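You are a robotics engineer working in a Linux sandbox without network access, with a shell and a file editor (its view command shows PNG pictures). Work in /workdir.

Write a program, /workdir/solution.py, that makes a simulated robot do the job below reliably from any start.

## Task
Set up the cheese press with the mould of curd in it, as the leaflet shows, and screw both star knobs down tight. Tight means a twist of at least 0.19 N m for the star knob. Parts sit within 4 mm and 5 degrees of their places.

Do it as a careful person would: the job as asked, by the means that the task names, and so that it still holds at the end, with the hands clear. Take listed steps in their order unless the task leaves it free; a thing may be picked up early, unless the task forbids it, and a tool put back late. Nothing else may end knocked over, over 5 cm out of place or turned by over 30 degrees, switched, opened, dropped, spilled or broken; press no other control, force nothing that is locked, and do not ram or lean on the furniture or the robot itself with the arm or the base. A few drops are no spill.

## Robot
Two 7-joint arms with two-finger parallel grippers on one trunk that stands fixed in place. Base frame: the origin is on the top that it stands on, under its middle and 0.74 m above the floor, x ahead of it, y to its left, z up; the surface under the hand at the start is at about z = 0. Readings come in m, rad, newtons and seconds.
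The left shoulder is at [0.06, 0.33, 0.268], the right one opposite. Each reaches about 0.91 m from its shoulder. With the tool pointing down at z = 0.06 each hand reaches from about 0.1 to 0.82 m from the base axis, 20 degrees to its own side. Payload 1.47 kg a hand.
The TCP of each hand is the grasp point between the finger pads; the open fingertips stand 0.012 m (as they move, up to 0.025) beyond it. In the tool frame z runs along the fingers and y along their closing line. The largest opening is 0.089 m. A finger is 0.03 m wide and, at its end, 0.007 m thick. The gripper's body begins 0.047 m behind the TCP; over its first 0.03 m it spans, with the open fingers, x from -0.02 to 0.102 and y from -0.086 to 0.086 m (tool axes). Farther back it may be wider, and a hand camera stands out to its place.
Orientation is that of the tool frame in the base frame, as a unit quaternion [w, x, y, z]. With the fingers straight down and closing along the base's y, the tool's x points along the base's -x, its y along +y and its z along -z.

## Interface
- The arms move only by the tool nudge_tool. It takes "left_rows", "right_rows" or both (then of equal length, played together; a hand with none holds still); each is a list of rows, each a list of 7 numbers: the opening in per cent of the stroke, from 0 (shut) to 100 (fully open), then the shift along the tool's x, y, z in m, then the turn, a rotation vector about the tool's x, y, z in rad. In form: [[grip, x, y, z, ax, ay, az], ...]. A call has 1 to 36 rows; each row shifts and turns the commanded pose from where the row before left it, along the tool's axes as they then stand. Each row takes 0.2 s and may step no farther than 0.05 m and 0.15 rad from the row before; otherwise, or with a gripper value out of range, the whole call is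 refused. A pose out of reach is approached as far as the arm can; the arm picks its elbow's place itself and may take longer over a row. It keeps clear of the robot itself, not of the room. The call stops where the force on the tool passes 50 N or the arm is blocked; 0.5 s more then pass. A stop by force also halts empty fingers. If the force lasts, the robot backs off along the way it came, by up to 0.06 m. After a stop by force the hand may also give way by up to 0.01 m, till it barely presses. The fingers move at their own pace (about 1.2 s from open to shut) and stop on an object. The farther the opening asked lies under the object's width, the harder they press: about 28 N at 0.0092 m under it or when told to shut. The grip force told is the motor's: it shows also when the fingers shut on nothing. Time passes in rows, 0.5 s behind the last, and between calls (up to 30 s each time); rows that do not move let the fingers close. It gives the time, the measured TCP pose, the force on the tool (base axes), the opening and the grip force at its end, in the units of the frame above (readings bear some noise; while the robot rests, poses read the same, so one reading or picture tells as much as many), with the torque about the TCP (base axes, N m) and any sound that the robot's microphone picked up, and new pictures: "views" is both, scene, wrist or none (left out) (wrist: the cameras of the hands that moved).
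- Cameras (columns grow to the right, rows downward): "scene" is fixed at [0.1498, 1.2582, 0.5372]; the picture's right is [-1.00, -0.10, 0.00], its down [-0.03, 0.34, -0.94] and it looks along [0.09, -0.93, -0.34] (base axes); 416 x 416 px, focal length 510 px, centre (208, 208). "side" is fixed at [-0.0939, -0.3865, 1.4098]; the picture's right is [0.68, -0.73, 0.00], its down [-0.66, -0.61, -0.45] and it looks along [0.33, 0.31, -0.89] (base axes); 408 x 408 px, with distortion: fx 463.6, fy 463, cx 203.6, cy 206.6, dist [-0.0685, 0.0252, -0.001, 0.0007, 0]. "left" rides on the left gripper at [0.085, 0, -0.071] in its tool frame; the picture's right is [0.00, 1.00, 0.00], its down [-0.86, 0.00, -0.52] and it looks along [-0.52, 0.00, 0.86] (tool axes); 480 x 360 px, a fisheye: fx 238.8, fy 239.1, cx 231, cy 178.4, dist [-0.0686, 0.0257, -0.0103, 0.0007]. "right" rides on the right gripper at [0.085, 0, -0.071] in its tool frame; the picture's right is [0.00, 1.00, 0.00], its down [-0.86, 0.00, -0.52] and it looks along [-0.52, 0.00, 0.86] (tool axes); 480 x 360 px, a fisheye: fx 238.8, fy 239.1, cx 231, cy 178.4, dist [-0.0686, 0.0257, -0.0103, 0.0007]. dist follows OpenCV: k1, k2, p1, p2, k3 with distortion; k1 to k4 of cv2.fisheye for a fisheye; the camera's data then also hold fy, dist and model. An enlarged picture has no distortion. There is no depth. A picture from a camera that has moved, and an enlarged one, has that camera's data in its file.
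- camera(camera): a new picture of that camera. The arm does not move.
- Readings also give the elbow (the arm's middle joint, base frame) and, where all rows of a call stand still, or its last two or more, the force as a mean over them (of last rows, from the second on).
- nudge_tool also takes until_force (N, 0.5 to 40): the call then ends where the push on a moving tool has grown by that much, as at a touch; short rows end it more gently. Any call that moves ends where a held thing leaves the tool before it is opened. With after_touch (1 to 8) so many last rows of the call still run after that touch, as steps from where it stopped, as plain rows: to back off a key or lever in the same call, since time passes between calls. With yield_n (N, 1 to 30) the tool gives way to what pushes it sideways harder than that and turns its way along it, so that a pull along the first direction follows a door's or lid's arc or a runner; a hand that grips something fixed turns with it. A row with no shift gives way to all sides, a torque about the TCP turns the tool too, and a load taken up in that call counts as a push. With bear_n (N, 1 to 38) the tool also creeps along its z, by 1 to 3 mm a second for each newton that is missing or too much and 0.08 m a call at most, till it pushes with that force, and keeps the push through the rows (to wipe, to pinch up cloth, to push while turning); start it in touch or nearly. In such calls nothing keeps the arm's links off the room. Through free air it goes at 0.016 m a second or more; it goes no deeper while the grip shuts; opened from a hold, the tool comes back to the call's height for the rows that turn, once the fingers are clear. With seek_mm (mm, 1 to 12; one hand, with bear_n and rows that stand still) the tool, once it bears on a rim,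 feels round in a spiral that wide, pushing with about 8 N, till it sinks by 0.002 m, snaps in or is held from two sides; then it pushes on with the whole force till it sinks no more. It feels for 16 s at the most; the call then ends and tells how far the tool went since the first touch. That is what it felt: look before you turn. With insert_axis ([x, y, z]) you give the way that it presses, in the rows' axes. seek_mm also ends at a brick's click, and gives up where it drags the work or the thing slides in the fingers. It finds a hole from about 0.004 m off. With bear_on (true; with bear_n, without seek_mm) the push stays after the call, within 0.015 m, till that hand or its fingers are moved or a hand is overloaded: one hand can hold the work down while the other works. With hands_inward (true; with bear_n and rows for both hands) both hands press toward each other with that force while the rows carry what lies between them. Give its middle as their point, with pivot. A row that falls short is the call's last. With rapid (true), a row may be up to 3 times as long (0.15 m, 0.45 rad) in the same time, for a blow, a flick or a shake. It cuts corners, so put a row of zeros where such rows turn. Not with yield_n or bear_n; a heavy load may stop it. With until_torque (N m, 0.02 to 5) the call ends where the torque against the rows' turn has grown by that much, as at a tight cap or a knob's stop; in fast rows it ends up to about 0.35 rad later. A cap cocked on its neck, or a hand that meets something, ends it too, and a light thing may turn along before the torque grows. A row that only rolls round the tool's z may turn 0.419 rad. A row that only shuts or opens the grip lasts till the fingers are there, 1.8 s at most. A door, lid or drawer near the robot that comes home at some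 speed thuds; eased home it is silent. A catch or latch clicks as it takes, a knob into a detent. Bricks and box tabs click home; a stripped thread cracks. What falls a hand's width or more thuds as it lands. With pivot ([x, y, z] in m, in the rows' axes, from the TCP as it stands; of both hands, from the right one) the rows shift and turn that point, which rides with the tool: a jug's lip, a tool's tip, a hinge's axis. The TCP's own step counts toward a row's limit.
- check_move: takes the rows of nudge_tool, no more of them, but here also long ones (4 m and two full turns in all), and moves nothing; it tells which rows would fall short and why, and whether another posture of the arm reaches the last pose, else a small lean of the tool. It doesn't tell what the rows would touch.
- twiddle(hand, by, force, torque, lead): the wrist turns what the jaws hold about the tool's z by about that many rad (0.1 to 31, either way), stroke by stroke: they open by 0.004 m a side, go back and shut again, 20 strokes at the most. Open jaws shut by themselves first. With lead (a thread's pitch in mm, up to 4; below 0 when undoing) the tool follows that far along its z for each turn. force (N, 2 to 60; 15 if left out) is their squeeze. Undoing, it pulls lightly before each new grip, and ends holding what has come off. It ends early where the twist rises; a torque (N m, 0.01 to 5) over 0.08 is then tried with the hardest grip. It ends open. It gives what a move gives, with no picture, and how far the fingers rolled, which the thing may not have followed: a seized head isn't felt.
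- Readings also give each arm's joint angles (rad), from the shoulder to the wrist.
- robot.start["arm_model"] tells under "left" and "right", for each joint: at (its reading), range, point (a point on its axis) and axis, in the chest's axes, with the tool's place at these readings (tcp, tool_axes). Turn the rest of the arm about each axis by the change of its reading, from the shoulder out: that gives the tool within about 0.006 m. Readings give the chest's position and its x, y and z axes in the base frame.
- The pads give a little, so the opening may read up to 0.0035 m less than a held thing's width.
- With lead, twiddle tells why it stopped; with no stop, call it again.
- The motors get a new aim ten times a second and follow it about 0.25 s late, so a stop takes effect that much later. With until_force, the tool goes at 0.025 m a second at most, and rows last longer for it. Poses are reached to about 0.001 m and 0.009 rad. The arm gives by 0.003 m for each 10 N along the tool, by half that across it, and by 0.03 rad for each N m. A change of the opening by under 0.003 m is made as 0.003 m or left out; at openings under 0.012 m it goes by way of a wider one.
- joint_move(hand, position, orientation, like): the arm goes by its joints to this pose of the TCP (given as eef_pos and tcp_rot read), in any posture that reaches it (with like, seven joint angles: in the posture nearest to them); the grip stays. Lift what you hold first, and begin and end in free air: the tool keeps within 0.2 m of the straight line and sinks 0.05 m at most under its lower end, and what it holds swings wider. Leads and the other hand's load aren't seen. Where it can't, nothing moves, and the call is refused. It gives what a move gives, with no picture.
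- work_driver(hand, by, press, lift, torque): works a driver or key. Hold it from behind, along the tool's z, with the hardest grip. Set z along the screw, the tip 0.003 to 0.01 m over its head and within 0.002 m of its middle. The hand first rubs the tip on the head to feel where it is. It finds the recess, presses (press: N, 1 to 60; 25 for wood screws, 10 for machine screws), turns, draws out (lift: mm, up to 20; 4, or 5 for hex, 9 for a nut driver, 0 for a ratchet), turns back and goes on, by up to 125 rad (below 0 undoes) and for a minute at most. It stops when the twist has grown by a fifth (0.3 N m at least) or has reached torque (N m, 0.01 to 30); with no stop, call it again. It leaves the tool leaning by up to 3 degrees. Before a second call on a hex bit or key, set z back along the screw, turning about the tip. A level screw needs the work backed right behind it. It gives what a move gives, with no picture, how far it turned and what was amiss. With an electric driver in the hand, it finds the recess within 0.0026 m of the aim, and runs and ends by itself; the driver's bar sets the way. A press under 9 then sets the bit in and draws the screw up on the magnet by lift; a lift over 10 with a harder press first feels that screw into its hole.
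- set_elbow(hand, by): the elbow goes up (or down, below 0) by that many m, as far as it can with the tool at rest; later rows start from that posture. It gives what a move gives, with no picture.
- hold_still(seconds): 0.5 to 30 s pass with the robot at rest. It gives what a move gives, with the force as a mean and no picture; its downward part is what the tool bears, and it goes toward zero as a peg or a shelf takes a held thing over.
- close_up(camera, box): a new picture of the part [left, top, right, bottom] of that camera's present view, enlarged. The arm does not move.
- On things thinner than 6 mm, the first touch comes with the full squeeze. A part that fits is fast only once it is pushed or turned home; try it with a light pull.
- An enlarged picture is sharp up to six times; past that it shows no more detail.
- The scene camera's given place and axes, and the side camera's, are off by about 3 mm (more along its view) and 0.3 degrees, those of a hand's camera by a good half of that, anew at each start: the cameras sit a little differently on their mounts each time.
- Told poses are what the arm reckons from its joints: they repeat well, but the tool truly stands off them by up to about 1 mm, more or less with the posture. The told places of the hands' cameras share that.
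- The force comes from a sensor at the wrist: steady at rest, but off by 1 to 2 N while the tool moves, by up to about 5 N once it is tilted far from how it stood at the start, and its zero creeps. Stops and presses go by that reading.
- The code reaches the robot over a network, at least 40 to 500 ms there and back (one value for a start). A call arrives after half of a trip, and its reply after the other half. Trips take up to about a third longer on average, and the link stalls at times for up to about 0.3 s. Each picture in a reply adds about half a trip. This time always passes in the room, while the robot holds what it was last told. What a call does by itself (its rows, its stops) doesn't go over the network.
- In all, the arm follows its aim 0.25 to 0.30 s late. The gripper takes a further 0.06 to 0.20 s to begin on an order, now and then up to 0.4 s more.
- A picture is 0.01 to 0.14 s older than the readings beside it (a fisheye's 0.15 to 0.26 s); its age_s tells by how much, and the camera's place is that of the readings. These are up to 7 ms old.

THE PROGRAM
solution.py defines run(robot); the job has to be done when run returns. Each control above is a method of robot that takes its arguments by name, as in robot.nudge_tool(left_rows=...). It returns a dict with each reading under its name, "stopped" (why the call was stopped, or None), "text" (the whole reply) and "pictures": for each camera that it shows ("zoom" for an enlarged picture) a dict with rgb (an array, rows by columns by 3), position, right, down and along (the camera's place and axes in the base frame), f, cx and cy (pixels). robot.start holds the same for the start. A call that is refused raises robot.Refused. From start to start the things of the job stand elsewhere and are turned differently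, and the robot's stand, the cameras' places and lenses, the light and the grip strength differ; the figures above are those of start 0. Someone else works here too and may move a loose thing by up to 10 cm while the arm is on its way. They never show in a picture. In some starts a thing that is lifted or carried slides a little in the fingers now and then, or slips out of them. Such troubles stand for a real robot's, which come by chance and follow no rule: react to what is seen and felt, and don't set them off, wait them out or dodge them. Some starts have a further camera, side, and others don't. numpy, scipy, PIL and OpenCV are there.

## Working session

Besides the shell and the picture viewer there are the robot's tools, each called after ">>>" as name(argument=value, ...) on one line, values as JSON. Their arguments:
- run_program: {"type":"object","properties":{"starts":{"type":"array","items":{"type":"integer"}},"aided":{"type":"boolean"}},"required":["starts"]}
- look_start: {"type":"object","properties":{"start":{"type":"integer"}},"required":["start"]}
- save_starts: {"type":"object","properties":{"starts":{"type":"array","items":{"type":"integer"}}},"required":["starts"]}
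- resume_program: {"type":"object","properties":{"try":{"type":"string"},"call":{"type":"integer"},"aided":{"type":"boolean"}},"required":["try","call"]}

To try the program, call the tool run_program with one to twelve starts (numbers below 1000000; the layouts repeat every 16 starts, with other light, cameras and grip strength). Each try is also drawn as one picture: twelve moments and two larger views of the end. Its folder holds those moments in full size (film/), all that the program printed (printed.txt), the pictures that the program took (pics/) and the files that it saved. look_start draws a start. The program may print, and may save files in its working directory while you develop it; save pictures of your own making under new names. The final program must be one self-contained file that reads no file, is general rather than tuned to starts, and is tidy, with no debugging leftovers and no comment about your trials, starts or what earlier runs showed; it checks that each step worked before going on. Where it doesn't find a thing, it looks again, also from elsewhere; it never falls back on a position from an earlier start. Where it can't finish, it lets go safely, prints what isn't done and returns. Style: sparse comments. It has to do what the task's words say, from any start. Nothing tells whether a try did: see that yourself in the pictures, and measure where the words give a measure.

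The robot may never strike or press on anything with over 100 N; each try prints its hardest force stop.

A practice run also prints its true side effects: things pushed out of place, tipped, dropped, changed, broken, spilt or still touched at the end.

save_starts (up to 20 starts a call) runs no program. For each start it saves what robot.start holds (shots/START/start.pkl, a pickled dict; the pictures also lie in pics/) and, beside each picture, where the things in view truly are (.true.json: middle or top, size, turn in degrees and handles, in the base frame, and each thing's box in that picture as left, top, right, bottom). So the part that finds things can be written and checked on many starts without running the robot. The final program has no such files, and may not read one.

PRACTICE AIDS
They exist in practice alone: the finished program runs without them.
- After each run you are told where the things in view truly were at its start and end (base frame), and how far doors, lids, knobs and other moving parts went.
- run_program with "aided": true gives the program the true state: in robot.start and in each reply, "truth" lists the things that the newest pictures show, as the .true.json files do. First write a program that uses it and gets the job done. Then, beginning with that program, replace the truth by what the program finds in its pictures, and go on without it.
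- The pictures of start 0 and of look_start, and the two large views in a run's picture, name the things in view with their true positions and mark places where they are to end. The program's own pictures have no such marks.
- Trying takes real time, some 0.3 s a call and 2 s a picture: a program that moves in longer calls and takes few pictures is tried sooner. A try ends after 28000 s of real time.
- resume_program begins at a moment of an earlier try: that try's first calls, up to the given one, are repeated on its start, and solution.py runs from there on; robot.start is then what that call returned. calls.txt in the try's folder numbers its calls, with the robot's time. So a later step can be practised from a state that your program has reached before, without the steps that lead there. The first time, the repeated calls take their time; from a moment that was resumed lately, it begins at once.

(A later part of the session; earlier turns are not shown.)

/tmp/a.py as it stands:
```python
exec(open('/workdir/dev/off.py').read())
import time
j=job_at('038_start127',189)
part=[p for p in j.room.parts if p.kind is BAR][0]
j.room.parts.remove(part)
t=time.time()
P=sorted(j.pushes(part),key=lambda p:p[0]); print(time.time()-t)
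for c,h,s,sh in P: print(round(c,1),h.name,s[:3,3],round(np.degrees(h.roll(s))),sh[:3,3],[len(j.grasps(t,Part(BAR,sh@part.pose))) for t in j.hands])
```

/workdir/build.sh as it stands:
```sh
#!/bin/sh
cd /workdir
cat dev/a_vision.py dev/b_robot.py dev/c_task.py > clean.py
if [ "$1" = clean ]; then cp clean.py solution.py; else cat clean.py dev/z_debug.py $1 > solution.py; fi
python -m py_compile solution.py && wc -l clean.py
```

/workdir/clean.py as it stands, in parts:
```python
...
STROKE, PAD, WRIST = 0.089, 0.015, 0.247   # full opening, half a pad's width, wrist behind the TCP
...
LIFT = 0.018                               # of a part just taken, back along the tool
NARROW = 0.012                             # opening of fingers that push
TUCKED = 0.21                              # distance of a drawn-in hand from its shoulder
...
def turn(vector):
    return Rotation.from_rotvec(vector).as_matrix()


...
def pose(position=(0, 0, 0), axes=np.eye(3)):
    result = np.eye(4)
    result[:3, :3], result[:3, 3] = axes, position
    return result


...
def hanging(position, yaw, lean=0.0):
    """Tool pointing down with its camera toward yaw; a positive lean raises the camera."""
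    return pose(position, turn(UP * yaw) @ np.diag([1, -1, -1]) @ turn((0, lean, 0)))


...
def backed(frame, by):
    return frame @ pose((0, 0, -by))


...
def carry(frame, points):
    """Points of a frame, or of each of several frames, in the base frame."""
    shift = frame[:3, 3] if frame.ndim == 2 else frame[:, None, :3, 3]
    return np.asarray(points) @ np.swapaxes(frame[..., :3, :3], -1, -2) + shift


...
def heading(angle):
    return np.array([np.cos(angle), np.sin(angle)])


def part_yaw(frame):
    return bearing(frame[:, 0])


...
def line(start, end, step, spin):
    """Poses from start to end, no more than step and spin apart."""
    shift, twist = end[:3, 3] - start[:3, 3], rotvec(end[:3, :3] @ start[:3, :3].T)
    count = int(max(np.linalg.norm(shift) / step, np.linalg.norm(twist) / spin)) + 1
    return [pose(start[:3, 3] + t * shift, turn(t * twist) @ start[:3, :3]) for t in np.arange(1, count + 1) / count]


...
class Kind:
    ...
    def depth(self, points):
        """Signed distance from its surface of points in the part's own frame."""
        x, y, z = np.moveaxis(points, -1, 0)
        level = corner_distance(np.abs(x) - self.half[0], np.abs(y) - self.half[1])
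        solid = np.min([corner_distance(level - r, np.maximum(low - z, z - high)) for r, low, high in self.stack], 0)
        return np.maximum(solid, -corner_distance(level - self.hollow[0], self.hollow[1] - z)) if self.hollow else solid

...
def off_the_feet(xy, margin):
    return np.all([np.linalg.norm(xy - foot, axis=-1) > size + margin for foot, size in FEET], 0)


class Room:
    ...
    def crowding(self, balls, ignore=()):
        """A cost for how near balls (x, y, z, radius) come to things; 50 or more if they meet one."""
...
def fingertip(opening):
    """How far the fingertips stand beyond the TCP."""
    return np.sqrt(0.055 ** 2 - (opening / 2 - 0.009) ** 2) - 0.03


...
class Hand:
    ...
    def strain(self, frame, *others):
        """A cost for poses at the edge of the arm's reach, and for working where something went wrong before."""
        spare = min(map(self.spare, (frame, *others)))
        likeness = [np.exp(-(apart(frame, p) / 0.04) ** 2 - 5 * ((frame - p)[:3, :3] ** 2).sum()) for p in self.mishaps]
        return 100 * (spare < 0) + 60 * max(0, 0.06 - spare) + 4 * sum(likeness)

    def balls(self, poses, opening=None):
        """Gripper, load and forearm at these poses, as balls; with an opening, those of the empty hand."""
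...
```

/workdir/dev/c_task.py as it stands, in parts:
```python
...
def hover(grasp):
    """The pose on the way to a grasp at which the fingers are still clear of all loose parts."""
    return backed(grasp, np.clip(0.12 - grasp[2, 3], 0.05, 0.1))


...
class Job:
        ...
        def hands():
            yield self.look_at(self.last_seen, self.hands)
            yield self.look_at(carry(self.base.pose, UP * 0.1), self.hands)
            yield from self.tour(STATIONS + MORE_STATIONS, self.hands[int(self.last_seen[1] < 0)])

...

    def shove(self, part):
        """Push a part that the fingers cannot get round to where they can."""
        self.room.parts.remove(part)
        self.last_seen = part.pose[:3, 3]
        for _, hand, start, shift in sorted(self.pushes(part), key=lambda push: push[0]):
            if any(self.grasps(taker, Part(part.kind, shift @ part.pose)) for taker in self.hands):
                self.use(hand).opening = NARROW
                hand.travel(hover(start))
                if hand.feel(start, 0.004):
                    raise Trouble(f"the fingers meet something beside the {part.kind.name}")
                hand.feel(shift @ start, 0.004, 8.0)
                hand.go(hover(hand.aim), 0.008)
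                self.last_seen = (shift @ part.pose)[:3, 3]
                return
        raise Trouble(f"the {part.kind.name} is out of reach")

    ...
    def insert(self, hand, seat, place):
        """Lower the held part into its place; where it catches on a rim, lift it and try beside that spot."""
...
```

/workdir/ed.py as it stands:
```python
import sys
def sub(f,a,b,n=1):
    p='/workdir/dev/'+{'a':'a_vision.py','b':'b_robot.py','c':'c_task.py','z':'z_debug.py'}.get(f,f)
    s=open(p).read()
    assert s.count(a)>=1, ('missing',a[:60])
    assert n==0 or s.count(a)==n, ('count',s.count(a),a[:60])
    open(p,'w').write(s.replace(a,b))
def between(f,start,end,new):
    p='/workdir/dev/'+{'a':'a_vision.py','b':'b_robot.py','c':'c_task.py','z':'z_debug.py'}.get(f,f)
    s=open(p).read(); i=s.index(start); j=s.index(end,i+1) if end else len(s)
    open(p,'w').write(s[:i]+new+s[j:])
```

>>> resume_program(try="038_start127", call=189)

```text
start 127: the program ran to its end; ended at 959 s after 349 calls; force stops 0; side effects: none; picture: runs/039_start127/film.png
truly, at the start (base frame, m): press base middle [0.419, 0.149, 0.111], turned 132.0 degrees; whey dish middle [0.606, 0.282, 0.012], turned -163.0 degrees; curd mould middle [0.307, -0.037, 0.037], turned -163.0 degrees; follower disc middle [0.278, 0.429, 0.019], turned -177.0 degrees; pusher block middle [0.098, 0.204, 0.032], turned -170.0 degrees; press bar middle [0.298, 0.268, 0.009], turned -136.0 degrees; press spring middle [0.496, 0.52, 0.018], turned 126.0 degrees; thrust washer middle [0.104, -0.051, 0.005], turned -20.0 degrees; press spring middle [0.412, 0.391, 0.018], turned -159.0 degrees; thrust washer middle [0.281, -0.194, 0.005], turned -8.0 degrees; star knob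 middle [0.194, 0.089, 0.014], turned -178.0 degrees; star knob middle [0.151, -0.108, 0.014], turned 140.0 degrees
truly, at the end (base frame, m): press base middle [0.419, 0.149, 0.111], turned 132.0 degrees; whey dish middle [0.419, 0.149, 0.042], turned 131.0 degrees; curd mould middle [0.419, 0.149, 0.071], turned -151.0 degrees; follower disc middle [0.42, 0.149, 0.103], turned 153.0 degrees; pusher block middle [0.419, 0.149, 0.129], turned -98.0 degrees; press bar middle [0.419, 0.149, 0.159], turned -48.0 degrees; press spring middle [0.359, 0.214, 0.186], turned 63.0 degrees; thrust washer middle [0.477, 0.084, 0.208], turned 157.0 degrees; press spring middle [0.478, 0.084, 0.186], turned -71.0 degrees; thrust washer middle [0.36, 0.215, 0.208], turned 39.0 degrees; star knob middle [0.477, 0.084, 0.228], turned -19.0 degrees; star knob middle [0.36, 0.215, 0.228], turned -157.0 degrees
Mishap: the press bar is out of reach
[203 314s] HUNTED press bar [ 309.86  262.46    0.   -144.03    0.  ] axis [0. 0. 1.] seated False
[217 343s] HUNTED press bar [ 265.79  229.95    0.   -144.14    0.  ] axis [0. 0. 1.] seated False
Mishap: the left hand stopped: stopped in row 7 (left hand): the held thing left the tool; the commanded pose is now the measured 
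[240 380s] HUNTED press bar [ 265.86  229.33    0.   -144.67    0.  ] axis [0. 0. 1.] seated False
Mishap: the right hand stopped: stopped in row 6 (right hand): the held thing left the tool; the commanded pose is now the measure
[359 594s] HUNTED thrust washer [ 300.39 -179.32    0.     43.99    0.  ] axis [0. 0. 1.] seated False
The press is set up and both knobs are tight.
```

```bash
cd /workdir && sed -n 1,40p runs/039_start127/log.txt | cut -c1-220; cat >> /tmp/a.py <<'E'
self=j
middle, rims = carry(part.pose, part.kind.middle), carry(part.pose, part.kind.rims[:, :3])
for angle in [part_yaw(part.pose)]:
    along = np.r_[heading(angle), 0]
    behind = middle - along * (((middle - rims) @ along).max() + PAD + 0.008)
    for hand, yaw, cant, length in product(self.hands[:1], (angle, angle + np.pi), (0,-.25,.25), (0.06,)):
        tips = hanging((*behind[:2], rims[:, 2].min() + 0.003 + 0.013 * abs(cant)), yaw)
        start = backed(tips @ pose(axes=turn((cant, 0, 0))), fingertip(NARROW))
        poses = [hover(start), start, *line(start, pose(length * along) @ start, 0.01, 1)]
        B=hand.balls(poses,NARROW); balls=B.reshape(-1,4)
        for p in j.room.parts:
            g=p.kind.depth(carry(np.linalg.inv(p.pose), balls[:, :3]))-balls[:,3]
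            if g.min()<0.01: print(round(yaw,2),cant,p.kind.name,round(g.min()*1000,1),np.unravel_index(g.argmin(),B.shape[:2]), 'floor', (balls[:,2]-balls[:,3]).min().round(4))
E
python /tmp/a.py
```

```text
[192 0s] TROUBLE the press bar is out of reach
Mishap: the press bar is out of reach
[197 306s] breed 1 press bar 1 [0.62 0.56 0.54 0.51] [0.92] [ 306.8   266.93   -0.23 -143.45   20.51] axis [ 0.24 -0.26  0.94] 1.2s
[198 306s] breed 2 press bar 1 [0.72 0.7  0.69 0.53] [0.91] [ 306.39  267.71   -0.19 -144.3    19.61] axis [ 0.19 -0.27  0.94] 0.6s
[199 306s] breed 3 press bar 1 [0.64 0.53 0.43 0.42] [0.74] [400.67  58.05 137.59 -35.31  88.92] axis [-0.61 -0.79 -0.02] 0.6s
[200 306s] breed 4 press bar 1 [0.57 0.49 0.4  0.37] [0.85] [300.92 144.27 151.5  -68.74  87.57] axis [0.87 0.48 0.04] 0.7s
[203 314s] breed 5 press bar 2 [0.68 0.67 0.45 0.44] [0.8, 0.99] [ 308.06  264.17    0.9  -144.2     9.81] axis [ 0.1  -0.13  0.99] 1.2s
[203 314s] breed 6 press bar 2 [0.67] [0.93, 1.0] [ 309.86  262.46    0.   -144.03    0.  ] axis [-0. -0.  1.] 0.5s
[203 314s] HUNTED press bar [ 309.86  262.46    0.   -144.03    0.  ] axis [0. 0. 1.] seated False
[206 326s] feel False foot [417.8  339.4   26.4   35.75   0.49] err [-1.3 -2.3 -1.5] rot [-8.  4. -4.] F [0.  0.4 0.5] w 0.012 gf 0.0
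[207 329s] feel False foot [369.1  304.9   27.2   35.75   0.49] err [-1.5 -1.6 -0.7] rot [-8.  4. -4.] F [0.4 0.7 0.1] w 0.012 gf 0.0
[208 333s] SHOVED press bar [ 309.86  262.46    0.   -144.03    0.  ] [0.2613 0.2272 0.    ]
[211 335s] breed 7 press bar 1 [0.65 0.64 0.62 0.49] [0.99] [ 266.41  233.47    2.81 -144.7     4.1 ] axis [ 0.03 -0.06  1.  ] 1.3s
[212 335s] breed 8 press bar 1 [0.71 0.71 0.68 0.56] [1.0] [ 267.42  230.32    2.23 -144.31    2.2 ] axis [-0.03  0.02  1.  ] 0.6s
[213 335s] breed 9 press bar 1 [0.49 0.49 0.46 0.42] [0.81] [451.14 212.04  66.12 131.85  85.58] axis [ 0.74  0.67 -0.08] 0.6s
[214 335s] breed 10 press bar 1 [0.47 0.44 0.43 0.42] [0.81] [487.72 172.23  73.8  -50.09  88.23] axis [ 0.76  0.65 -0.03] 0.6s
[217 343s] breed 11 press bar 2 [0.7  0.7  0.7  0.49] [1.0, 0.99] [ 266.37  229.55    0.82 -144.38    1.4 ] axis [-0.02  0.01  1.  ] 1.1s
[217 343s] breed 12 press bar 2 [0.7] [1.0, 1.0] [ 265.79  229.95    0.   -144.14    0.  ] axis [-0. -0.  1.] 0.5s
[217 343s] HUNTED press bar [ 265.79  229.95    0.   -144.14    0.  ] axis [0. 0. 1.] seated False
[221 349s] match 13 press bar 1.00 [ 266.31  229.8     0.   -144.24    0.  ] d [ 0.52 -0.15  0.  ]
[224 354s] settle err [-0.1 -0.   0.3] rot [-1.  2. -1.] F [0.  0.5 0.7] w 0.054 gf 0.0
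[225 356s] feel False foot [ 239.1   210.4    27.6  -144.36    0.23] err [-0.4 -0.1  0.3] rot [-1.  4. -2.] F [0.2 0.3 0.6] w 0.054 gf 0.1
[226 358s] fingers 0.024 err [-0.3 -0.1  0.3] rot [-1.  4. -2.] F [0.  0.7 0.7] w 0.0361 gf 21.5
[227 360s] STOP nudge_tool stopped in row 7 (left hand): the held thing left the tool; the commanded pose is now the measured one
[227 360s] TROUBLE the left hand stopped: stopped in row 7 (left hand): the held thing left the tool; the commanded pose is now the measured one
Mishap: the left hand stopped: stopped in row 7 (left hand): the held thing left the tool; the commanded pose is now the measured one
[229 362s] fingers 0.044 err [-0.2 -0.1 -0.3] rot [-1.  4. -2.] F [-0.1  0.5  0.2] w 0.044 gf 0.0
[234 371s] breed 14 press bar 1 [0.7  0.68 0.67 0.56] [0.97] [ 265.44  232.71    0.98 -145.83   12.4 ] axis [ 0.09 -0.2   0.98] 1.6s
[235 371s] breed 15 press bar 1 [0.7  0.69 0.67 0.47] [1.0] [264.6  231.74   4.06  34.84  13.64] axis [ 0.1  -0.21  0.97] 0.7s
[236 371s] breed 16 press bar 1 [0.58 0.55 0.42 0.42] [0.91] [405.28 211.86 133.15  14.59  72.22] axis [0.71 0.63 0.31] 0.7s
[237 371s] breed 17 press bar 1 [0.5  0.44 0.43 0.37] [0.77] [319.5  186.56 149.45  -5.91  75.48] axis [ 0.96 -0.12 -0.25] 0.7s
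[240 380s] breed 18 press bar 2 [0.69 0.68 0.62 0.46] [0.99, 1.0] [ 265.83  229.29    0.11 -144.67    0.24] axis [0. 0. 1.] 1.2s
[240 380s] breed 19 press bar 2 [0.69] [0.99, 1.0] [ 265.86  229.33    0.   -144.67    0.  ] axis [ 0. -0.  1.] 0.5s
[240 380s] HUNTED press bar [ 265.86  229.33    0.   -144.67    0.  ] axis [0. 0. 1.] seated False
[244 389s] match 20 press bar 1.00 [ 266.38  229.      0.   -144.52    0.  ] d [ 0.52 -0.33  0.  ]
[248 395s] settle err [-0.1  0.2  0. ] rot [-1. -0.  2.] F [0.  0.6 0.6] w 0.0543 gf 0.1
[249 397s] feel False foot [ 239.7   209.9    27.4  -144.36    0.11] err [0.2 0.1 0.1] rot [-1.  2.  3.] F [-0.3  0.3  0.4] w 0.0543 gf 0.0
[250 398s] fingers 0.024 err [0.1 0.2 0.1] rot [-1.  2.  3.] F [-0.6  0.8  0.9] w 0.0361 gf 21.8
[251 401s] TOOK left press bar lean 0 held [-32.8873  -0.      27.3373] q [ 0.726 -0.529 -0.222  3.128 -0.213  0.541 -1.803]
[252 401s] route left press bar to [396.14  91.45 277.34 -48.15   0.  ] (30, [58, 75, 77, 77, 77, 77, 87, 137, 197, 257])
0.29319119453430176
10.8 left [0.203 0.179 0.03 ] -98 [0.049 0.035 0.   ] [0, 0]
11.3 left [0.203 0.179 0.03 ] 82 [0.049 0.035 0.   ] [0, 0]
-2.52 0 press spring 5.1 (np.int64(1), np.int64(5)) floor 0.003
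-2.52 0 press base -0.3 (np.int64(6), np.int64(14)) floor 0.003
-2.52 -0.25 press base -5.1 (np.int64(7), np.int64(14)) floor 0.0036
-2.52 0.25 press spring -1.6 (np.int64(1), np.int64(5)) floor 0.0036
0.62 0 press spring 5.1 (np.int64(1), np.int64(14)) floor 0.003
0.62 0 press base -0.3 (np.int64(6), np.int64(5)) floor 0.003
0.62 -0.25 press spring -1.6 (np.int64(1), np.int64(14)) floor 0.0036
0.62 0.25 press base -5.1 (np.int64(7), np.int64(5)) floor 0.0036
0.62 0.25 post 5.6 (np.int64(8), np.int64(8)) floor 0.0036
```

```bash
cd /workdir && python - <<'E'
from ed import *
between('c','            for hand, yaw, cant, length in product(self.hands','    def shove(self','''            for hand, yaw, length in product(self.hands, (angle, angle + np.pi), (0.06, 0.11)):
                start = hanging((*behind[:2], rims[:, 2].min() + 0.003 + fingertip(NARROW)), yaw)
                poses = [hover(start), start, *line(start, pose(length * along) @ start, 0.01, 1)]
                swept = np.insert(rims + np.linspace(0.01, length, 6)[:, None, None] * along, 3, -0.002, axis=2)
                cost = self.room.crowding(hand.balls(poses, NARROW)) + self.room.crowding(swept) + hand.strain(*poses)
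                if cost < 50 and off_the_feet(swept[..., :2], 0).all():
                    yield cost + 50 * length, hand, start, pose(length * along)

''')
sub('a','NARROW = 0.012 ','NARROW = 0.004 ')
E
./build.sh; sed -i '/^self=j/,$d' /tmp/a.py; python /tmp/a.py
```

```text
1645 clean.py
0.0954897403717041
11.3 left [0.419 0.341 0.028] -146 [-0.049 -0.035  0.   ] [2, 0]
11.3 left [0.419 0.341 0.028] 34 [-0.049 -0.035  0.   ] [2, 0]
15.7 left [0.419 0.341 0.028] -146 [-0.09  -0.064  0.   ] [3, 0]
15.7 left [0.419 0.341 0.028] 34 [-0.09  -0.064  0.   ] [3, 0]
```

>>> run_program(starts=[120,121,122,123,124,125,126,128,129,131,143,146])

```text
start 120: the program ran to its end; ended at 1033 s after 586 calls; force stops 0; side effects: none; picture: runs/040_start120/film.png
truly, at the start (base frame, m): press base middle [0.444, -0.085, 0.111], turned -28.0 degrees; whey dish middle [0.347, 0.154, 0.012], turned -87.0 degrees; curd mould middle [0.468, -0.334, 0.037], turned -22.0 degrees; follower disc middle [0.226, 0.314, 0.019], turned 144.0 degrees; pusher block middle [0.311, -0.275, 0.032], turned -119.0 degrees; press bar middle [0.257, -0.058, 0.009], turned -88.0 degrees; press spring middle [0.455, 0.25, 0.018], turned 105.0 degrees; thrust washer middle [0.336, -0.454, 0.005], turned 165.0 degrees; press spring middle [0.163, 0.163, 0.018], turned -46.0 degrees; thrust washer middle [0.094, -0.189, 0.005], turned -68.0 degrees; star knob middle [0.147, 0.048, 0.014], turned -159.0 degrees; star knob middle [0.2, -0.159, 0.014], turned -88.0 degrees; leaflet middle [0.62, 0.367, 0.133], turned -99.0 degrees
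truly, at the end (base frame, m): press base middle [0.445, -0.084, 0.111], turned -29.0 degrees; whey dish middle [0.445, -0.084, 0.042], turned -90.0 degrees; curd mould middle [0.446, -0.083, 0.071], turned -50.0 degrees; follower disc middle [0.445, -0.084, 0.103], turned 70.0 degrees; pusher block middle [0.446, -0.083, 0.129], turned -102.0 degrees; press bar middle [0.445, -0.083, 0.159], turned -29.0 degrees; press spring middle [0.522, -0.126, 0.186], turned 115.0 degrees; thrust washer middle [0.521, -0.127, 0.208], turned -40.0 degrees; press spring middle [0.367, -0.042, 0.186], turned 21.0 degrees; thrust washer middle [0.367, -0.042, 0.208], turned -154.0 degrees; star knob middle [0.522, -0.127, 0.228], turned -90.0 degrees; star knob middle [0.368, -0.041, 0.228], turned 47.0 degrees
[99 130s] HUNTED star knob [146.83  48.04   0.    20.82   0.  ] axis [0. 0. 1.] seated False
Mishap: the fingers meet something at the whey dish
[137 176s] HUNTED whey dish [399.21 146.17   0.   125.57   0.  ] axis [0. 0. 1.] seated False
The press is set up and both knobs are tight.

start 121: the program ran to its end; ended at 1045 s after 617 calls; force stops 0; side effects: none; picture: runs/040_start121/film.png
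truly, at the start (base frame, m): press base middle [0.4, -0.028, 0.111], turned 108.0 degrees; whey dish middle [0.453, 0.26, 0.012], turned -8.0 degrees; curd mould middle [0.387, -0.465, 0.037], turned 73.0 degrees; follower disc middle [0.3, 0.192, 0.019], turned 65.0 degrees; pusher block middle [0.344, -0.338, 0.032], turned 69.0 degrees; press bar middle [0.134, 0.15, 0.009], turned -115.0 degrees; press spring middle [0.206, 0.345, 0.018], turned 106.0 degrees; thrust washer middle [0.222, -0.076, 0.005], turned 152.0 degrees; press spring middle [0.276, 0.346, 0.018], turned 87.0 degrees; thrust washer middle [0.199, -0.259, 0.005], turned -133.0 degrees; star knob middle [0.567, -0.256, 0.014], turned -167.0 degrees; star knob middle [0.196, -0.012, 0.014], turned 72.0 degrees; leaflet middle [0.669, 0.314, 0.133], turned -92.0 degrees
truly, at the end (base frame, m): press base middle [0.4, -0.028, 0.111], turned 108.0 degrees; whey dish middle [0.401, -0.028, 0.042], turned -72.0 degrees; curd mould middle [0.402, -0.028, 0.071], turned -150.0 degrees; follower disc middle [0.401, -0.028, 0.103], turned 67.0 degrees; pusher block middle [0.401, -0.028, 0.129], turned 117.0 degrees; press bar middle [0.4, -0.028, 0.159], turned -72.0 degrees; press spring middle [0.427, -0.112, 0.186], turned -35.0 degrees; thrust washer middle [0.427, -0.112, 0.208], turned 145.0 degrees; press spring middle [0.374, 0.056, 0.186], turned 10.0 degrees; thrust washer middle [0.374, 0.056, 0.208], turned 154.0 degrees; star knob middle [0.374, 0.056, 0.228], turned 1.0 degrees; star knob middle [0.427, -0.112, 0.228], turned 121.0 degrees
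Mishap: the right hand stopped: stopped in row 8 (right hand): the held thing left the tool; the commanded pose is now the measure
[132 176s] HUNTED curd mould [ 388.64 -467.38    0.   -135.26    0.  ] axis [0. 0. 1.] seated False
Mishap: the left hand stopped: stopped in row 9 (left hand): the held thing left the tool; the commanded pose is now the measured 
[253 408s] HUNTED press spring [322.63 235.24  11.04 -83.77  89.72] axis [-0.1086  0.9941 -0.0049] seated False
Mishap: the left hand stopped: stopped in row 8 (left hand): the held thing left the tool; the commanded pose is now the measured 
[294 463s] HUNTED press spring [324.46 361.35  10.9  135.49  90.  ] axis [ 0.7132 -0.701  -0.    ] seated False
Mishap: the left hand stopped: stopped in row 8 (left hand): the held thing left the tool; the commanded pose is now the measured 
[372 593s] HUNTED press spring [333.41 292.52  10.96 112.08  89.94] axis [ 0.3758 -0.9267 -0.001 ] seated False
The press is set up and both knobs are tight.

start 122: the program ran to its end; ended at 1035 s after 528 calls; force stops 0; side effects: none; picture: runs/040_start122/film.png
truly, at the start (base frame, m): press base middle [0.36, -0.087, 0.111], turned -89.0 degrees; whey dish middle [0.415, 0.242, 0.012], turned -110.0 degrees; curd mould middle [0.376, -0.297, 0.037], turned -79.0 degrees; follower disc middle [0.183, 0.188, 0.019], turned -90.0 degrees; pusher block middle [0.333, -0.442, 0.032], turned -83.0 degrees; press bar middle [0.225, -0.101, 0.009], turned 91.0 degrees; press spring middle [0.33, 0.083, 0.018], turned 8.0 degrees; thrust washer middle [0.182, -0.412, 0.005], turned -56.0 degrees; press spring middle [0.501, -0.182, 0.018], turned 58.0 degrees; thrust washer middle [0.159, -0.121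, 0.005], turned 97.0 degrees; star knob middle [0.531, -0.403, 0.014], turned 177.0 degrees; star knob middle [0.075, -0.209, 0.014], turned 113.0 degrees; leaflet middle [0.654, 0.182, 0.133], turned -91.0 degrees
truly, at the end (base frame, m): press base middle [0.36, -0.087, 0.111], turned -89.0 degrees; whey dish middle [0.36, -0.087, 0.042], turned 152.0 degrees; curd mould middle [0.36, -0.086, 0.071], turned 12.0 degrees; follower disc middle [0.361, -0.087, 0.103], turned -108.0 degrees; pusher block middle [0.36, -0.087, 0.129], turned -22.0 degrees; press bar middle [0.361, -0.086, 0.159], turned 90.0 degrees; press spring middle [0.36, 0.001, 0.186], turned 68.0 degrees; thrust washer middle [0.36, 0.001, 0.208], turned -87.0 degrees; press spring middle [0.361, -0.175, 0.186], turned 104.0 degrees; thrust washer middle [0.361, -0.175, 0.208], turned 97.0 degrees; star knob middle [0.361, -0.175, 0.228], turned -76.0 degrees; star knob middle [0.359, 0.001, 0.228], turned -122.0 degrees
Mishap: the left hand stopped: stopped in row 7 (left hand): the held thing left the tool; the commanded pose is now the measured 
[176 297s] HUNTED follower disc [ 243.9    84.05    0.   -147.33    0.  ] axis [0. 0. 1.] seated False
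The press is set up and both knobs are tight.

start 123: the program ran to its end; ended at 1105 s after 652 calls; force stops 0; side effects: none; picture: runs/040_start123/film.png
truly, at the start (base frame, m): press base middle [0.359, 0.06, 0.111], turned -87.0 degrees; whey dish middle [0.317, 0.288, 0.012], turned -22.0 degrees; curd mould middle [0.363, -0.191, 0.037], turned 178.0 degrees; follower disc middle [0.32, 0.444, 0.019], turned -106.0 degrees; pusher block middle [0.157, -0.184, 0.032], turned -34.0 degrees; press bar middle [0.131, 0.071, 0.009], turned -83.0 degrees; press spring middle [0.224, 0.161, 0.018], turned 123.0 degrees; thrust washer middle [0.234, 0.03, 0.005], turned 116.0 degrees; press spring middle [0.159, 0.286, 0.018], turned -13.0 degrees; thrust washer middle [0.227, -0.105, 0.005], turned -137.0 degrees; star knob middle [0.496, -0.088, 0.014], turned -157.0 degrees; star knob middle [0.371, -0.39, 0.014], turned 46.0 degrees; leaflet middle [0.6, 0.338, 0.133], turned -97.0 degrees
truly, at the end (base frame, m): press base middle [0.359, 0.06, 0.111], turned -87.0 degrees; whey dish middle [0.36, 0.06, 0.042], turned -88.0 degrees; curd mould middle [0.361, 0.059, 0.071], turned -107.0 degrees; follower disc middle [0.36, 0.059, 0.103], turned -179.0 degrees; pusher block middle [0.359, 0.06, 0.129], turned -41.0 degrees; press bar middle [0.358, 0.06, 0.159], turned -87.0 degrees; press spring middle [0.363, -0.028, 0.186], turned -4.0 degrees; thrust washer middle [0.355, 0.147, 0.208], turned -123.0 degrees; press spring middle [0.355, 0.147, 0.186], turned -73.0 degrees; thrust washer middle [0.363, -0.028, 0.208], turned -133.0 degrees; star knob middle [0.355, 0.148, 0.228], turned 32.0 degrees; star knob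 middle [0.363, -0.028, 0.228], turned 169.0 degrees
Mishap: the fingers meet something at the press bar
[223 363s] HUNTED press bar [174.87 169.67   4.4   97.2    6.51] axis [ 0.0418 -0.1054  0.9936] seated False
Mishap: the press bar does not go into its place
The press is set up and both knobs are tight.

start 124: the program ran to its end; ended at 826 s after 483 calls; force stops 0; side effects: none; picture: runs/040_start124/film.png
truly, at the start (base frame, m): press base middle [0.351, 0.155, 0.111], turned 5.0 degrees; whey dish middle [0.439, 0.479, 0.012], turned 149.0 degrees; curd mould middle [0.567, -0.041, 0.037], turned 103.0 degrees; follower disc middle [0.201, 0.506, 0.019], turned -87.0 degrees; pusher block middle [0.417, -0.057, 0.032], turned 3.0 degrees; press bar middle [0.13, 0.021, 0.009], turned 103.0 degrees; press spring middle [0.298, 0.439, 0.018], turned -176.0 degrees; thrust washer middle [0.109, 0.204, 0.005], turned 50.0 degrees; press spring middle [0.211, 0.331, 0.018], turned -86.0 degrees; thrust washer middle [0.351, -0.089, 0.005], turned -177.0 degrees; star knob middle [0.268, 0.368, 0.014], turned -172.0 degrees; star knob middle [0.529, 0.142, 0.014], turned 156.0 degrees
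truly, at the end (base frame, m): press base middle [0.351, 0.155, 0.111], turned 5.0 degrees; whey dish middle [0.351, 0.154, 0.042], turned 125.0 degrees; curd mould middle [0.351, 0.155, 0.071], turned 78.0 degrees; follower disc middle [0.353, 0.154, 0.103], turned -172.0 degrees; pusher block middle [0.353, 0.154, 0.129], turned -22.0 degrees; press bar middle [0.352, 0.154, 0.159], turned -175.0 degrees; press spring middle [0.264, 0.146, 0.186], turned 148.0 degrees; thrust washer middle [0.439, 0.163, 0.208], turned -20.0 degrees; press spring middle [0.439, 0.164, 0.186], turned 129.0 degrees; thrust washer middle [0.264, 0.146, 0.208], turned -126.0 degrees; star knob middle [0.439, 0.163, 0.228], turned -86.0 degrees; star knob middle [0.264, 0.146, 0.228], turned -42.0 degrees
The press is set up and both knobs are tight.

start 125: the program ran to its end; ended at 893 s after 525 calls; force stops 0; side effects: none; picture: runs/040_start125/film.png
truly, at the start (base frame, m): press base middle [0.374, -0.059, 0.111], turned -94.0 degrees; whey dish middle [0.419, 0.174, 0.012], turned 93.0 degrees; curd mould middle [0.554, -0.359, 0.037], turned 150.0 degrees; follower disc middle [0.124, -0.027, 0.019], turned -106.0 degrees; pusher block middle [0.35, -0.362, 0.032], turned 112.0 degrees; press bar middle [0.246, -0.105, 0.009], turned -89.0 degrees; press spring middle [0.06, 0.135, 0.018], turned 167.0 degrees; thrust washer middle [0.232, -0.29, 0.005], turned -95.0 degrees; press spring middle [0.291, 0.19, 0.018], turned -126.0 degrees; thrust washer middle [0.222, -0.398, 0.005], turned -140.0 degrees; star knob middle [0.153, -0.183, 0.014], turned 167.0 degrees; star knob middle [0.408, -0.439, 0.014], turned -41.0 degrees;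 leaflet middle [0.625, 0.249, 0.133], turned -89.0 degrees
truly, at the end (base frame, m): press base middle [0.374, -0.059, 0.111], turned -94.0 degrees; whey dish middle [0.374, -0.06, 0.042], turned 23.0 degrees; curd mould middle [0.374, -0.059, 0.071], turned -124.0 degrees; follower disc middle [0.374, -0.058, 0.103], turned -142.0 degrees; pusher block middle [0.374, -0.059, 0.129], turned 152.0 degrees; press bar middle [0.374, -0.059, 0.159], turned -94.0 degrees; press spring middle [0.38, 0.028, 0.186], turned -171.0 degrees; thrust washer middle [0.367, -0.146, 0.208], turned -54.0 degrees; press spring middle [0.367, -0.147, 0.186], turned -56.0 degrees; thrust washer middle [0.38, 0.029, 0.208], turned -173.0 degrees; star knob middle [0.38, 0.029, 0.228], turned -65.0 degrees; star knob middle [0.367, -0.147, 0.228], turned 100.0 degrees
The press is set up and both knobs are tight.

start 126: the program ran to its end; ended at 824 s after 452 calls; force stops 0; side effects: none; picture: runs/040_start126/film.png
truly, at the start (base frame, m): press base middle [0.352, 0.097, 0.111], turned -93.0 degrees; whey dish middle [0.419, 0.306, 0.012], turned -95.0 degrees; curd mould middle [0.42, -0.101, 0.037], turned -100.0 degrees; follower disc middle [0.196, 0.318, 0.019], turned -81.0 degrees; pusher block middle [0.393, -0.297, 0.032], turned 163.0 degrees; press bar middle [0.178, 0.083, 0.009], turned -94.0 degrees; press spring middle [0.293, 0.374, 0.018], turned 116.0 degrees; thrust washer middle [0.317, -0.167, 0.005], turned 155.0 degrees; press spring middle [0.438, 0.43, 0.018], turned -154.0 degrees; thrust washer middle [0.284, -0.257, 0.005], turned 125.0 degrees; star knob middle [0.497, 0.017, 0.014], turned -124.0 degrees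; star knob middle [0.151, -0.145, 0.014], turned -169.0 degrees; leaflet middle [0.634, 0.36, 0.133], turned -95.0 degrees
truly, at the end (base frame, m): press base middle [0.352, 0.097, 0.111], turned -93.0 degrees; whey dish middle [0.352, 0.096, 0.042], turned 147.0 degrees; curd mould middle [0.352, 0.096, 0.071], turned -148.0 degrees; follower disc middle [0.352, 0.096, 0.103], turned -114.0 degrees; pusher block middle [0.352, 0.097, 0.129], turned -154.0 degrees; press bar middle [0.352, 0.096, 0.159], turned 86.0 degrees; press spring middle [0.356, 0.185, 0.186], turned -16.0 degrees; thrust washer middle [0.347, 0.009, 0.208], turned -178.0 degrees; press spring middle [0.347, 0.009, 0.186], turned -146.0 degrees; thrust washer middle [0.357, 0.185, 0.208], turned 135.0 degrees; star knob middle [0.347, 0.009, 0.228], turned -50.0 degrees; star knob middle [0.357, 0.184, 0.228], turned -110.0 degrees
The press is set up and both knobs are tight.

start 128: the program ran to its end; ended at 886 s after 502 calls; force stops 0; side effects: none; picture: runs/040_start128/film.png
truly, at the start (base frame, m): press base middle [0.381, 0.02, 0.111], turned -93.0 degrees; whey dish middle [0.41, 0.295, 0.012], turned 30.0 degrees; curd mould middle [0.452, -0.183, 0.037], turned -92.0 degrees; follower disc middle [0.222, 0.22, 0.019], turned -11.0 degrees; pusher block middle [0.556, -0.249, 0.032], turned 94.0 degrees; press bar middle [0.116, 0.038, 0.009], turned -98.0 degrees; press spring middle [0.186, 0.38, 0.018], turned 56.0 degrees; thrust washer middle [0.224, -0.162, 0.005], turned -85.0 degrees; press spring middle [0.218, 0.318, 0.018], turned -154.0 degrees; thrust washer middle [0.414, -0.415, 0.005], turned -168.0 degrees; star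 knob middle [0.311, -0.338, 0.014], turned 67.0 degrees; star knob middle [0.567, -0.002, 0.014], turned -82.0 degrees; leaflet middle [0.655, 0.266, 0.133], turned -85.0 degrees
truly, at the end (base frame, m): press base middle [0.381, 0.02, 0.111], turned -93.0 degrees; whey dish middle [0.382, 0.02, 0.042], turned -29.0 degrees; curd mould middle [0.382, 0.02, 0.071], turned -21.0 degrees; follower disc middle [0.381, 0.021, 0.103], turned -30.0 degrees; pusher block middle [0.381, 0.02, 0.129], turned 121.0 degrees; press bar middle [0.381, 0.019, 0.159], turned 87.0 degrees; press spring middle [0.386, 0.107, 0.186], turned -23.0 degrees; thrust washer middle [0.386, 0.107, 0.208], turned 168.0 degrees; press spring middle [0.377, -0.068, 0.186], turned -101.0 degrees; thrust washer middle [0.378, -0.068, 0.208], turned -96.0 degrees; star knob middle [0.377, -0.068, 0.228], turned 158.0 degrees; star knob middle [0.385, 0.108, 0.228], turned 98.0 degrees
The press is set up and both knobs are tight.

start 129: the program ran to its end; ended at 1062 s after 522 calls; force stops 0; side effects: none; picture: runs/040_start129/film.png
truly, at the start (base frame, m): press base middle [0.38, 0.018, 0.111], turned -97.0 degrees; whey dish middle [0.361, 0.282, 0.012], turned 176.0 degrees; curd mould middle [0.535, -0.183, 0.037], turned 172.0 degrees; follower disc middle [0.191, 0.325, 0.019], turned 78.0 degrees; pusher block middle [0.243, -0.306, 0.032], turned -162.0 degrees; press bar middle [0.232, 0.081, 0.009], turned -92.0 degrees; press spring middle [0.172, 0.11, 0.018], turned 23.0 degrees; thrust washer middle [0.326, -0.389, 0.005], turned 74.0 degrees; press spring middle [0.526, 0.06, 0.018], turned 135.0 degrees; thrust washer middle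 [0.473, -0.364, 0.005], turned -59.0 degrees; star knob middle [0.15, -0.043, 0.014], turned -163.0 degrees; star knob middle [0.342, -0.248, 0.014], turned 176.0 degrees; leaflet middle [0.657, 0.3, 0.133], turned -90.0 degrees
truly, at the end (base frame, m): press base middle [0.38, 0.018, 0.111], turned -97.0 degrees; whey dish middle [0.38, 0.018, 0.042], turned 81.0 degrees; curd mould middle [0.381, 0.018, 0.071], turned -120.0 degrees; follower disc middle [0.381, 0.018, 0.103], turned -7.0 degrees; pusher block middle [0.381, 0.018, 0.129], turned -139.0 degrees; press bar middle [0.38, 0.018, 0.159], turned 83.0 degrees; press spring middle [0.369, -0.069, 0.186], turned 141.0 degrees; thrust washer middle [0.369, -0.069, 0.208], turned 137.0 degrees; press spring middle [0.391, 0.106, 0.186], turned 68.0 degrees; thrust washer middle [0.391, 0.105, 0.208], turned -126.0 degrees; star knob middle [0.391, 0.106, 0.228], turned 36.0 degrees; star knob middle [0.369, -0.069, 0.228], turned -85.0 degrees
Mishap: the left hand stopped: stopped in row 7 (left hand): the held thing left the tool; the commanded pose is now the measured 
[178 310s] HUNTED follower disc [334.37 270.65   0.   -24.73   0.  ] axis [0. 0. 1.] seated False
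Mishap: the left hand stopped: stopped in row 6 (left hand): the held thing left the tool; the commanded pose is now the measured 
[296 559s] HUNTED press spring [191.05  87.8    0.    56.23   0.  ] axis [0. 0. 1.] seated False
The press is set up and both knobs are tight.

start 131: the program ran to its end; ended at 1012 s after 499 calls; force stops 0; side effects: none; picture: runs/040_start131/film.png
truly, at the start (base frame, m): press base middle [0.407, -0.117, 0.111], turned 172.0 degrees; whey dish middle [0.4, 0.185, 0.012], turned 132.0 degrees; curd mould middle [0.387, -0.448, 0.037], turned -104.0 degrees; follower disc middle [0.147, 0.103, 0.019], turned -4.0 degrees; pusher block middle [0.191, -0.429, 0.032], turned 33.0 degrees; press bar middle [0.228, -0.1, 0.009], turned -90.0 degrees; press spring middle [0.294, 0.323, 0.018], turned 47.0 degrees; thrust washer middle [0.244, -0.344, 0.005], turned -33.0 degrees; press spring middle [0.271, 0.112, 0.018], turned -84.0 degrees; thrust washer middle [0.559, -0.265, 0.005], turned 0.0 degrees; star knob middle [0.171, -0.177, 0.014], turned 5.0 degrees; star knob middle [0.285, -0.27, 0.014], turned 149.0 degrees; leaflet middle [0.632, 0.225, 0.133], turned -83.0 degrees
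truly, at the end (base frame, m): press base middle [0.407, -0.117, 0.111], turned 172.0 degrees; whey dish middle [0.407, -0.117, 0.042], turned 172.0 degrees; curd mould middle [0.407, -0.117, 0.071], turned -81.0 degrees; follower disc middle [0.408, -0.117, 0.103], turned 18.0 degrees; pusher block middle [0.407, -0.117, 0.129], turned 100.0 degrees; press bar middle [0.407, -0.117, 0.159], turned -8.0 degrees; press spring middle [0.32, -0.105, 0.186], turned 10.0 degrees; thrust washer middle [0.32, -0.105, 0.208], turned 4.0 degrees; press spring middle [0.494, -0.13, 0.186], turned -1.0 degrees; thrust washer middle [0.494, -0.13, 0.208], turned 141.0 degrees; star knob middle [0.32, -0.105, 0.228], turned -54.0 degrees; star knob middle [0.494, -0.13, 0.228], turned -100.0 degrees
The press is set up and both knobs are tight.

start 143: the program ran to its end; ended at 863 s after 531 calls; force stops 0; side effects: none; picture: runs/040_start143/film.png
truly, at the start (base frame, m): press base middle [0.419, 0.149, 0.111], turned 132.0 degrees; whey dish middle [0.606, 0.282, 0.012], turned -163.0 degrees; curd mould middle [0.307, -0.037, 0.037], turned -163.0 degrees; follower disc middle [0.278, 0.429, 0.019], turned -177.0 degrees; pusher block middle [0.098, 0.204, 0.032], turned -170.0 degrees; press bar middle [0.298, 0.268, 0.009], turned -136.0 degrees; press spring middle [0.496, 0.52, 0.018], turned 126.0 degrees; thrust washer middle [0.104, -0.051, 0.005], turned -20.0 degrees; press spring middle [0.412, 0.391, 0.018], turned -159.0 degrees; thrust washer middle [0.281, -0.194, 0.005], turned -8.0 degrees; star knob middle [0.194, 0.089, 0.014], turned -178.0 degrees; star knob middle [0.151, -0.108, 0.014], turned 140.0 degrees
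truly, at the end (base frame, m): press base middle [0.419, 0.149, 0.111], turned 132.0 degrees; whey dish middle [0.419, 0.149, 0.042], turned 132.0 degrees; curd mould middle [0.418, 0.149, 0.071], turned -152.0 degrees; follower disc middle [0.419, 0.149, 0.103], turned 150.0 degrees; pusher block middle [0.419, 0.149, 0.129], turned -99.0 degrees; press bar middle [0.418, 0.149, 0.159], turned 132.0 degrees; press spring middle [0.36, 0.214, 0.186], turned 62.0 degrees; thrust washer middle [0.36, 0.214, 0.208], turned 21.0 degrees; press spring middle [0.477, 0.083, 0.186], turned -61.0 degrees; thrust washer middle [0.477, 0.083, 0.208], turned 64.0 degrees; star knob middle [0.477, 0.084, 0.228], turned -19.0 degrees; star knob middle [0.36, 0.215, 0.228], turned 147.0 degrees
The press is set up and both knobs are tight.

start 146: the program ran to its end; ended at 1000 s after 555 calls; force stops 0; side effects: none; picture: runs/040_start146/film.png
truly, at the start (base frame, m): press base middle [0.417, -0.051, 0.111], turned 73.0 degrees; whey dish middle [0.32, 0.232, 0.012], turned -112.0 degrees; curd mould middle [0.5, -0.297, 0.037], turned 37.0 degrees; follower disc middle [0.29, 0.466, 0.019], turned 102.0 degrees; pusher block middle [0.286, -0.426, 0.032], turned 86.0 degrees; press bar middle [0.215, -0.051, 0.009], turned -86.0 degrees; press spring middle [0.423, 0.359, 0.018], turned -121.0 degrees; thrust washer middle [0.106, -0.253, 0.005], turned -69.0 degrees; press spring middle [0.208, 0.26, 0.018], turned 177.0 degrees; thrust washer middle [0.197, -0.358, 0.005], turned 25.0 degrees; star knob middle [0.114, 0.013, 0.014], turned 58.0 degrees; star knob middle [0.343, -0.266, 0.014], turned 160.0 degrees; leaflet middle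 [0.619, 0.333, 0.133], turned -84.0 degrees
truly, at the end (base frame, m): press base middle [0.417, -0.051, 0.111], turned 73.0 degrees; whey dish middle [0.417, -0.051, 0.042], turned -168.0 degrees; curd mould middle [0.416, -0.051, 0.071], turned 108.0 degrees; follower disc middle [0.417, -0.051, 0.103], turned 26.0 degrees; pusher block middle [0.418, -0.052, 0.129], turned 144.0 degrees; press bar middle [0.418, -0.051, 0.159], turned -107.0 degrees; press spring middle [0.392, -0.135, 0.186], turned -138.0 degrees; thrust washer middle [0.442, 0.033, 0.208], turned 148.0 degrees; press spring middle [0.443, 0.034, 0.186], turned 126.0 degrees; thrust washer middle [0.392, -0.135, 0.208], turned 81.0 degrees; star knob middle [0.442, 0.033, 0.228], turned -154.0 degrees; star knob middle [0.392, -0.136, 0.228], turned -154.0 degrees
Mishap: the right hand stopped: stopped in row 4 (right hand): the held thing left the tool; the commanded pose is now the measure
[340 574s] HUNTED thrust washer [ 210.09 -362.79    0.   -153.01    0.  ] axis [0. 0. 1.] seated False
The press is set up and both knobs are tight.
```

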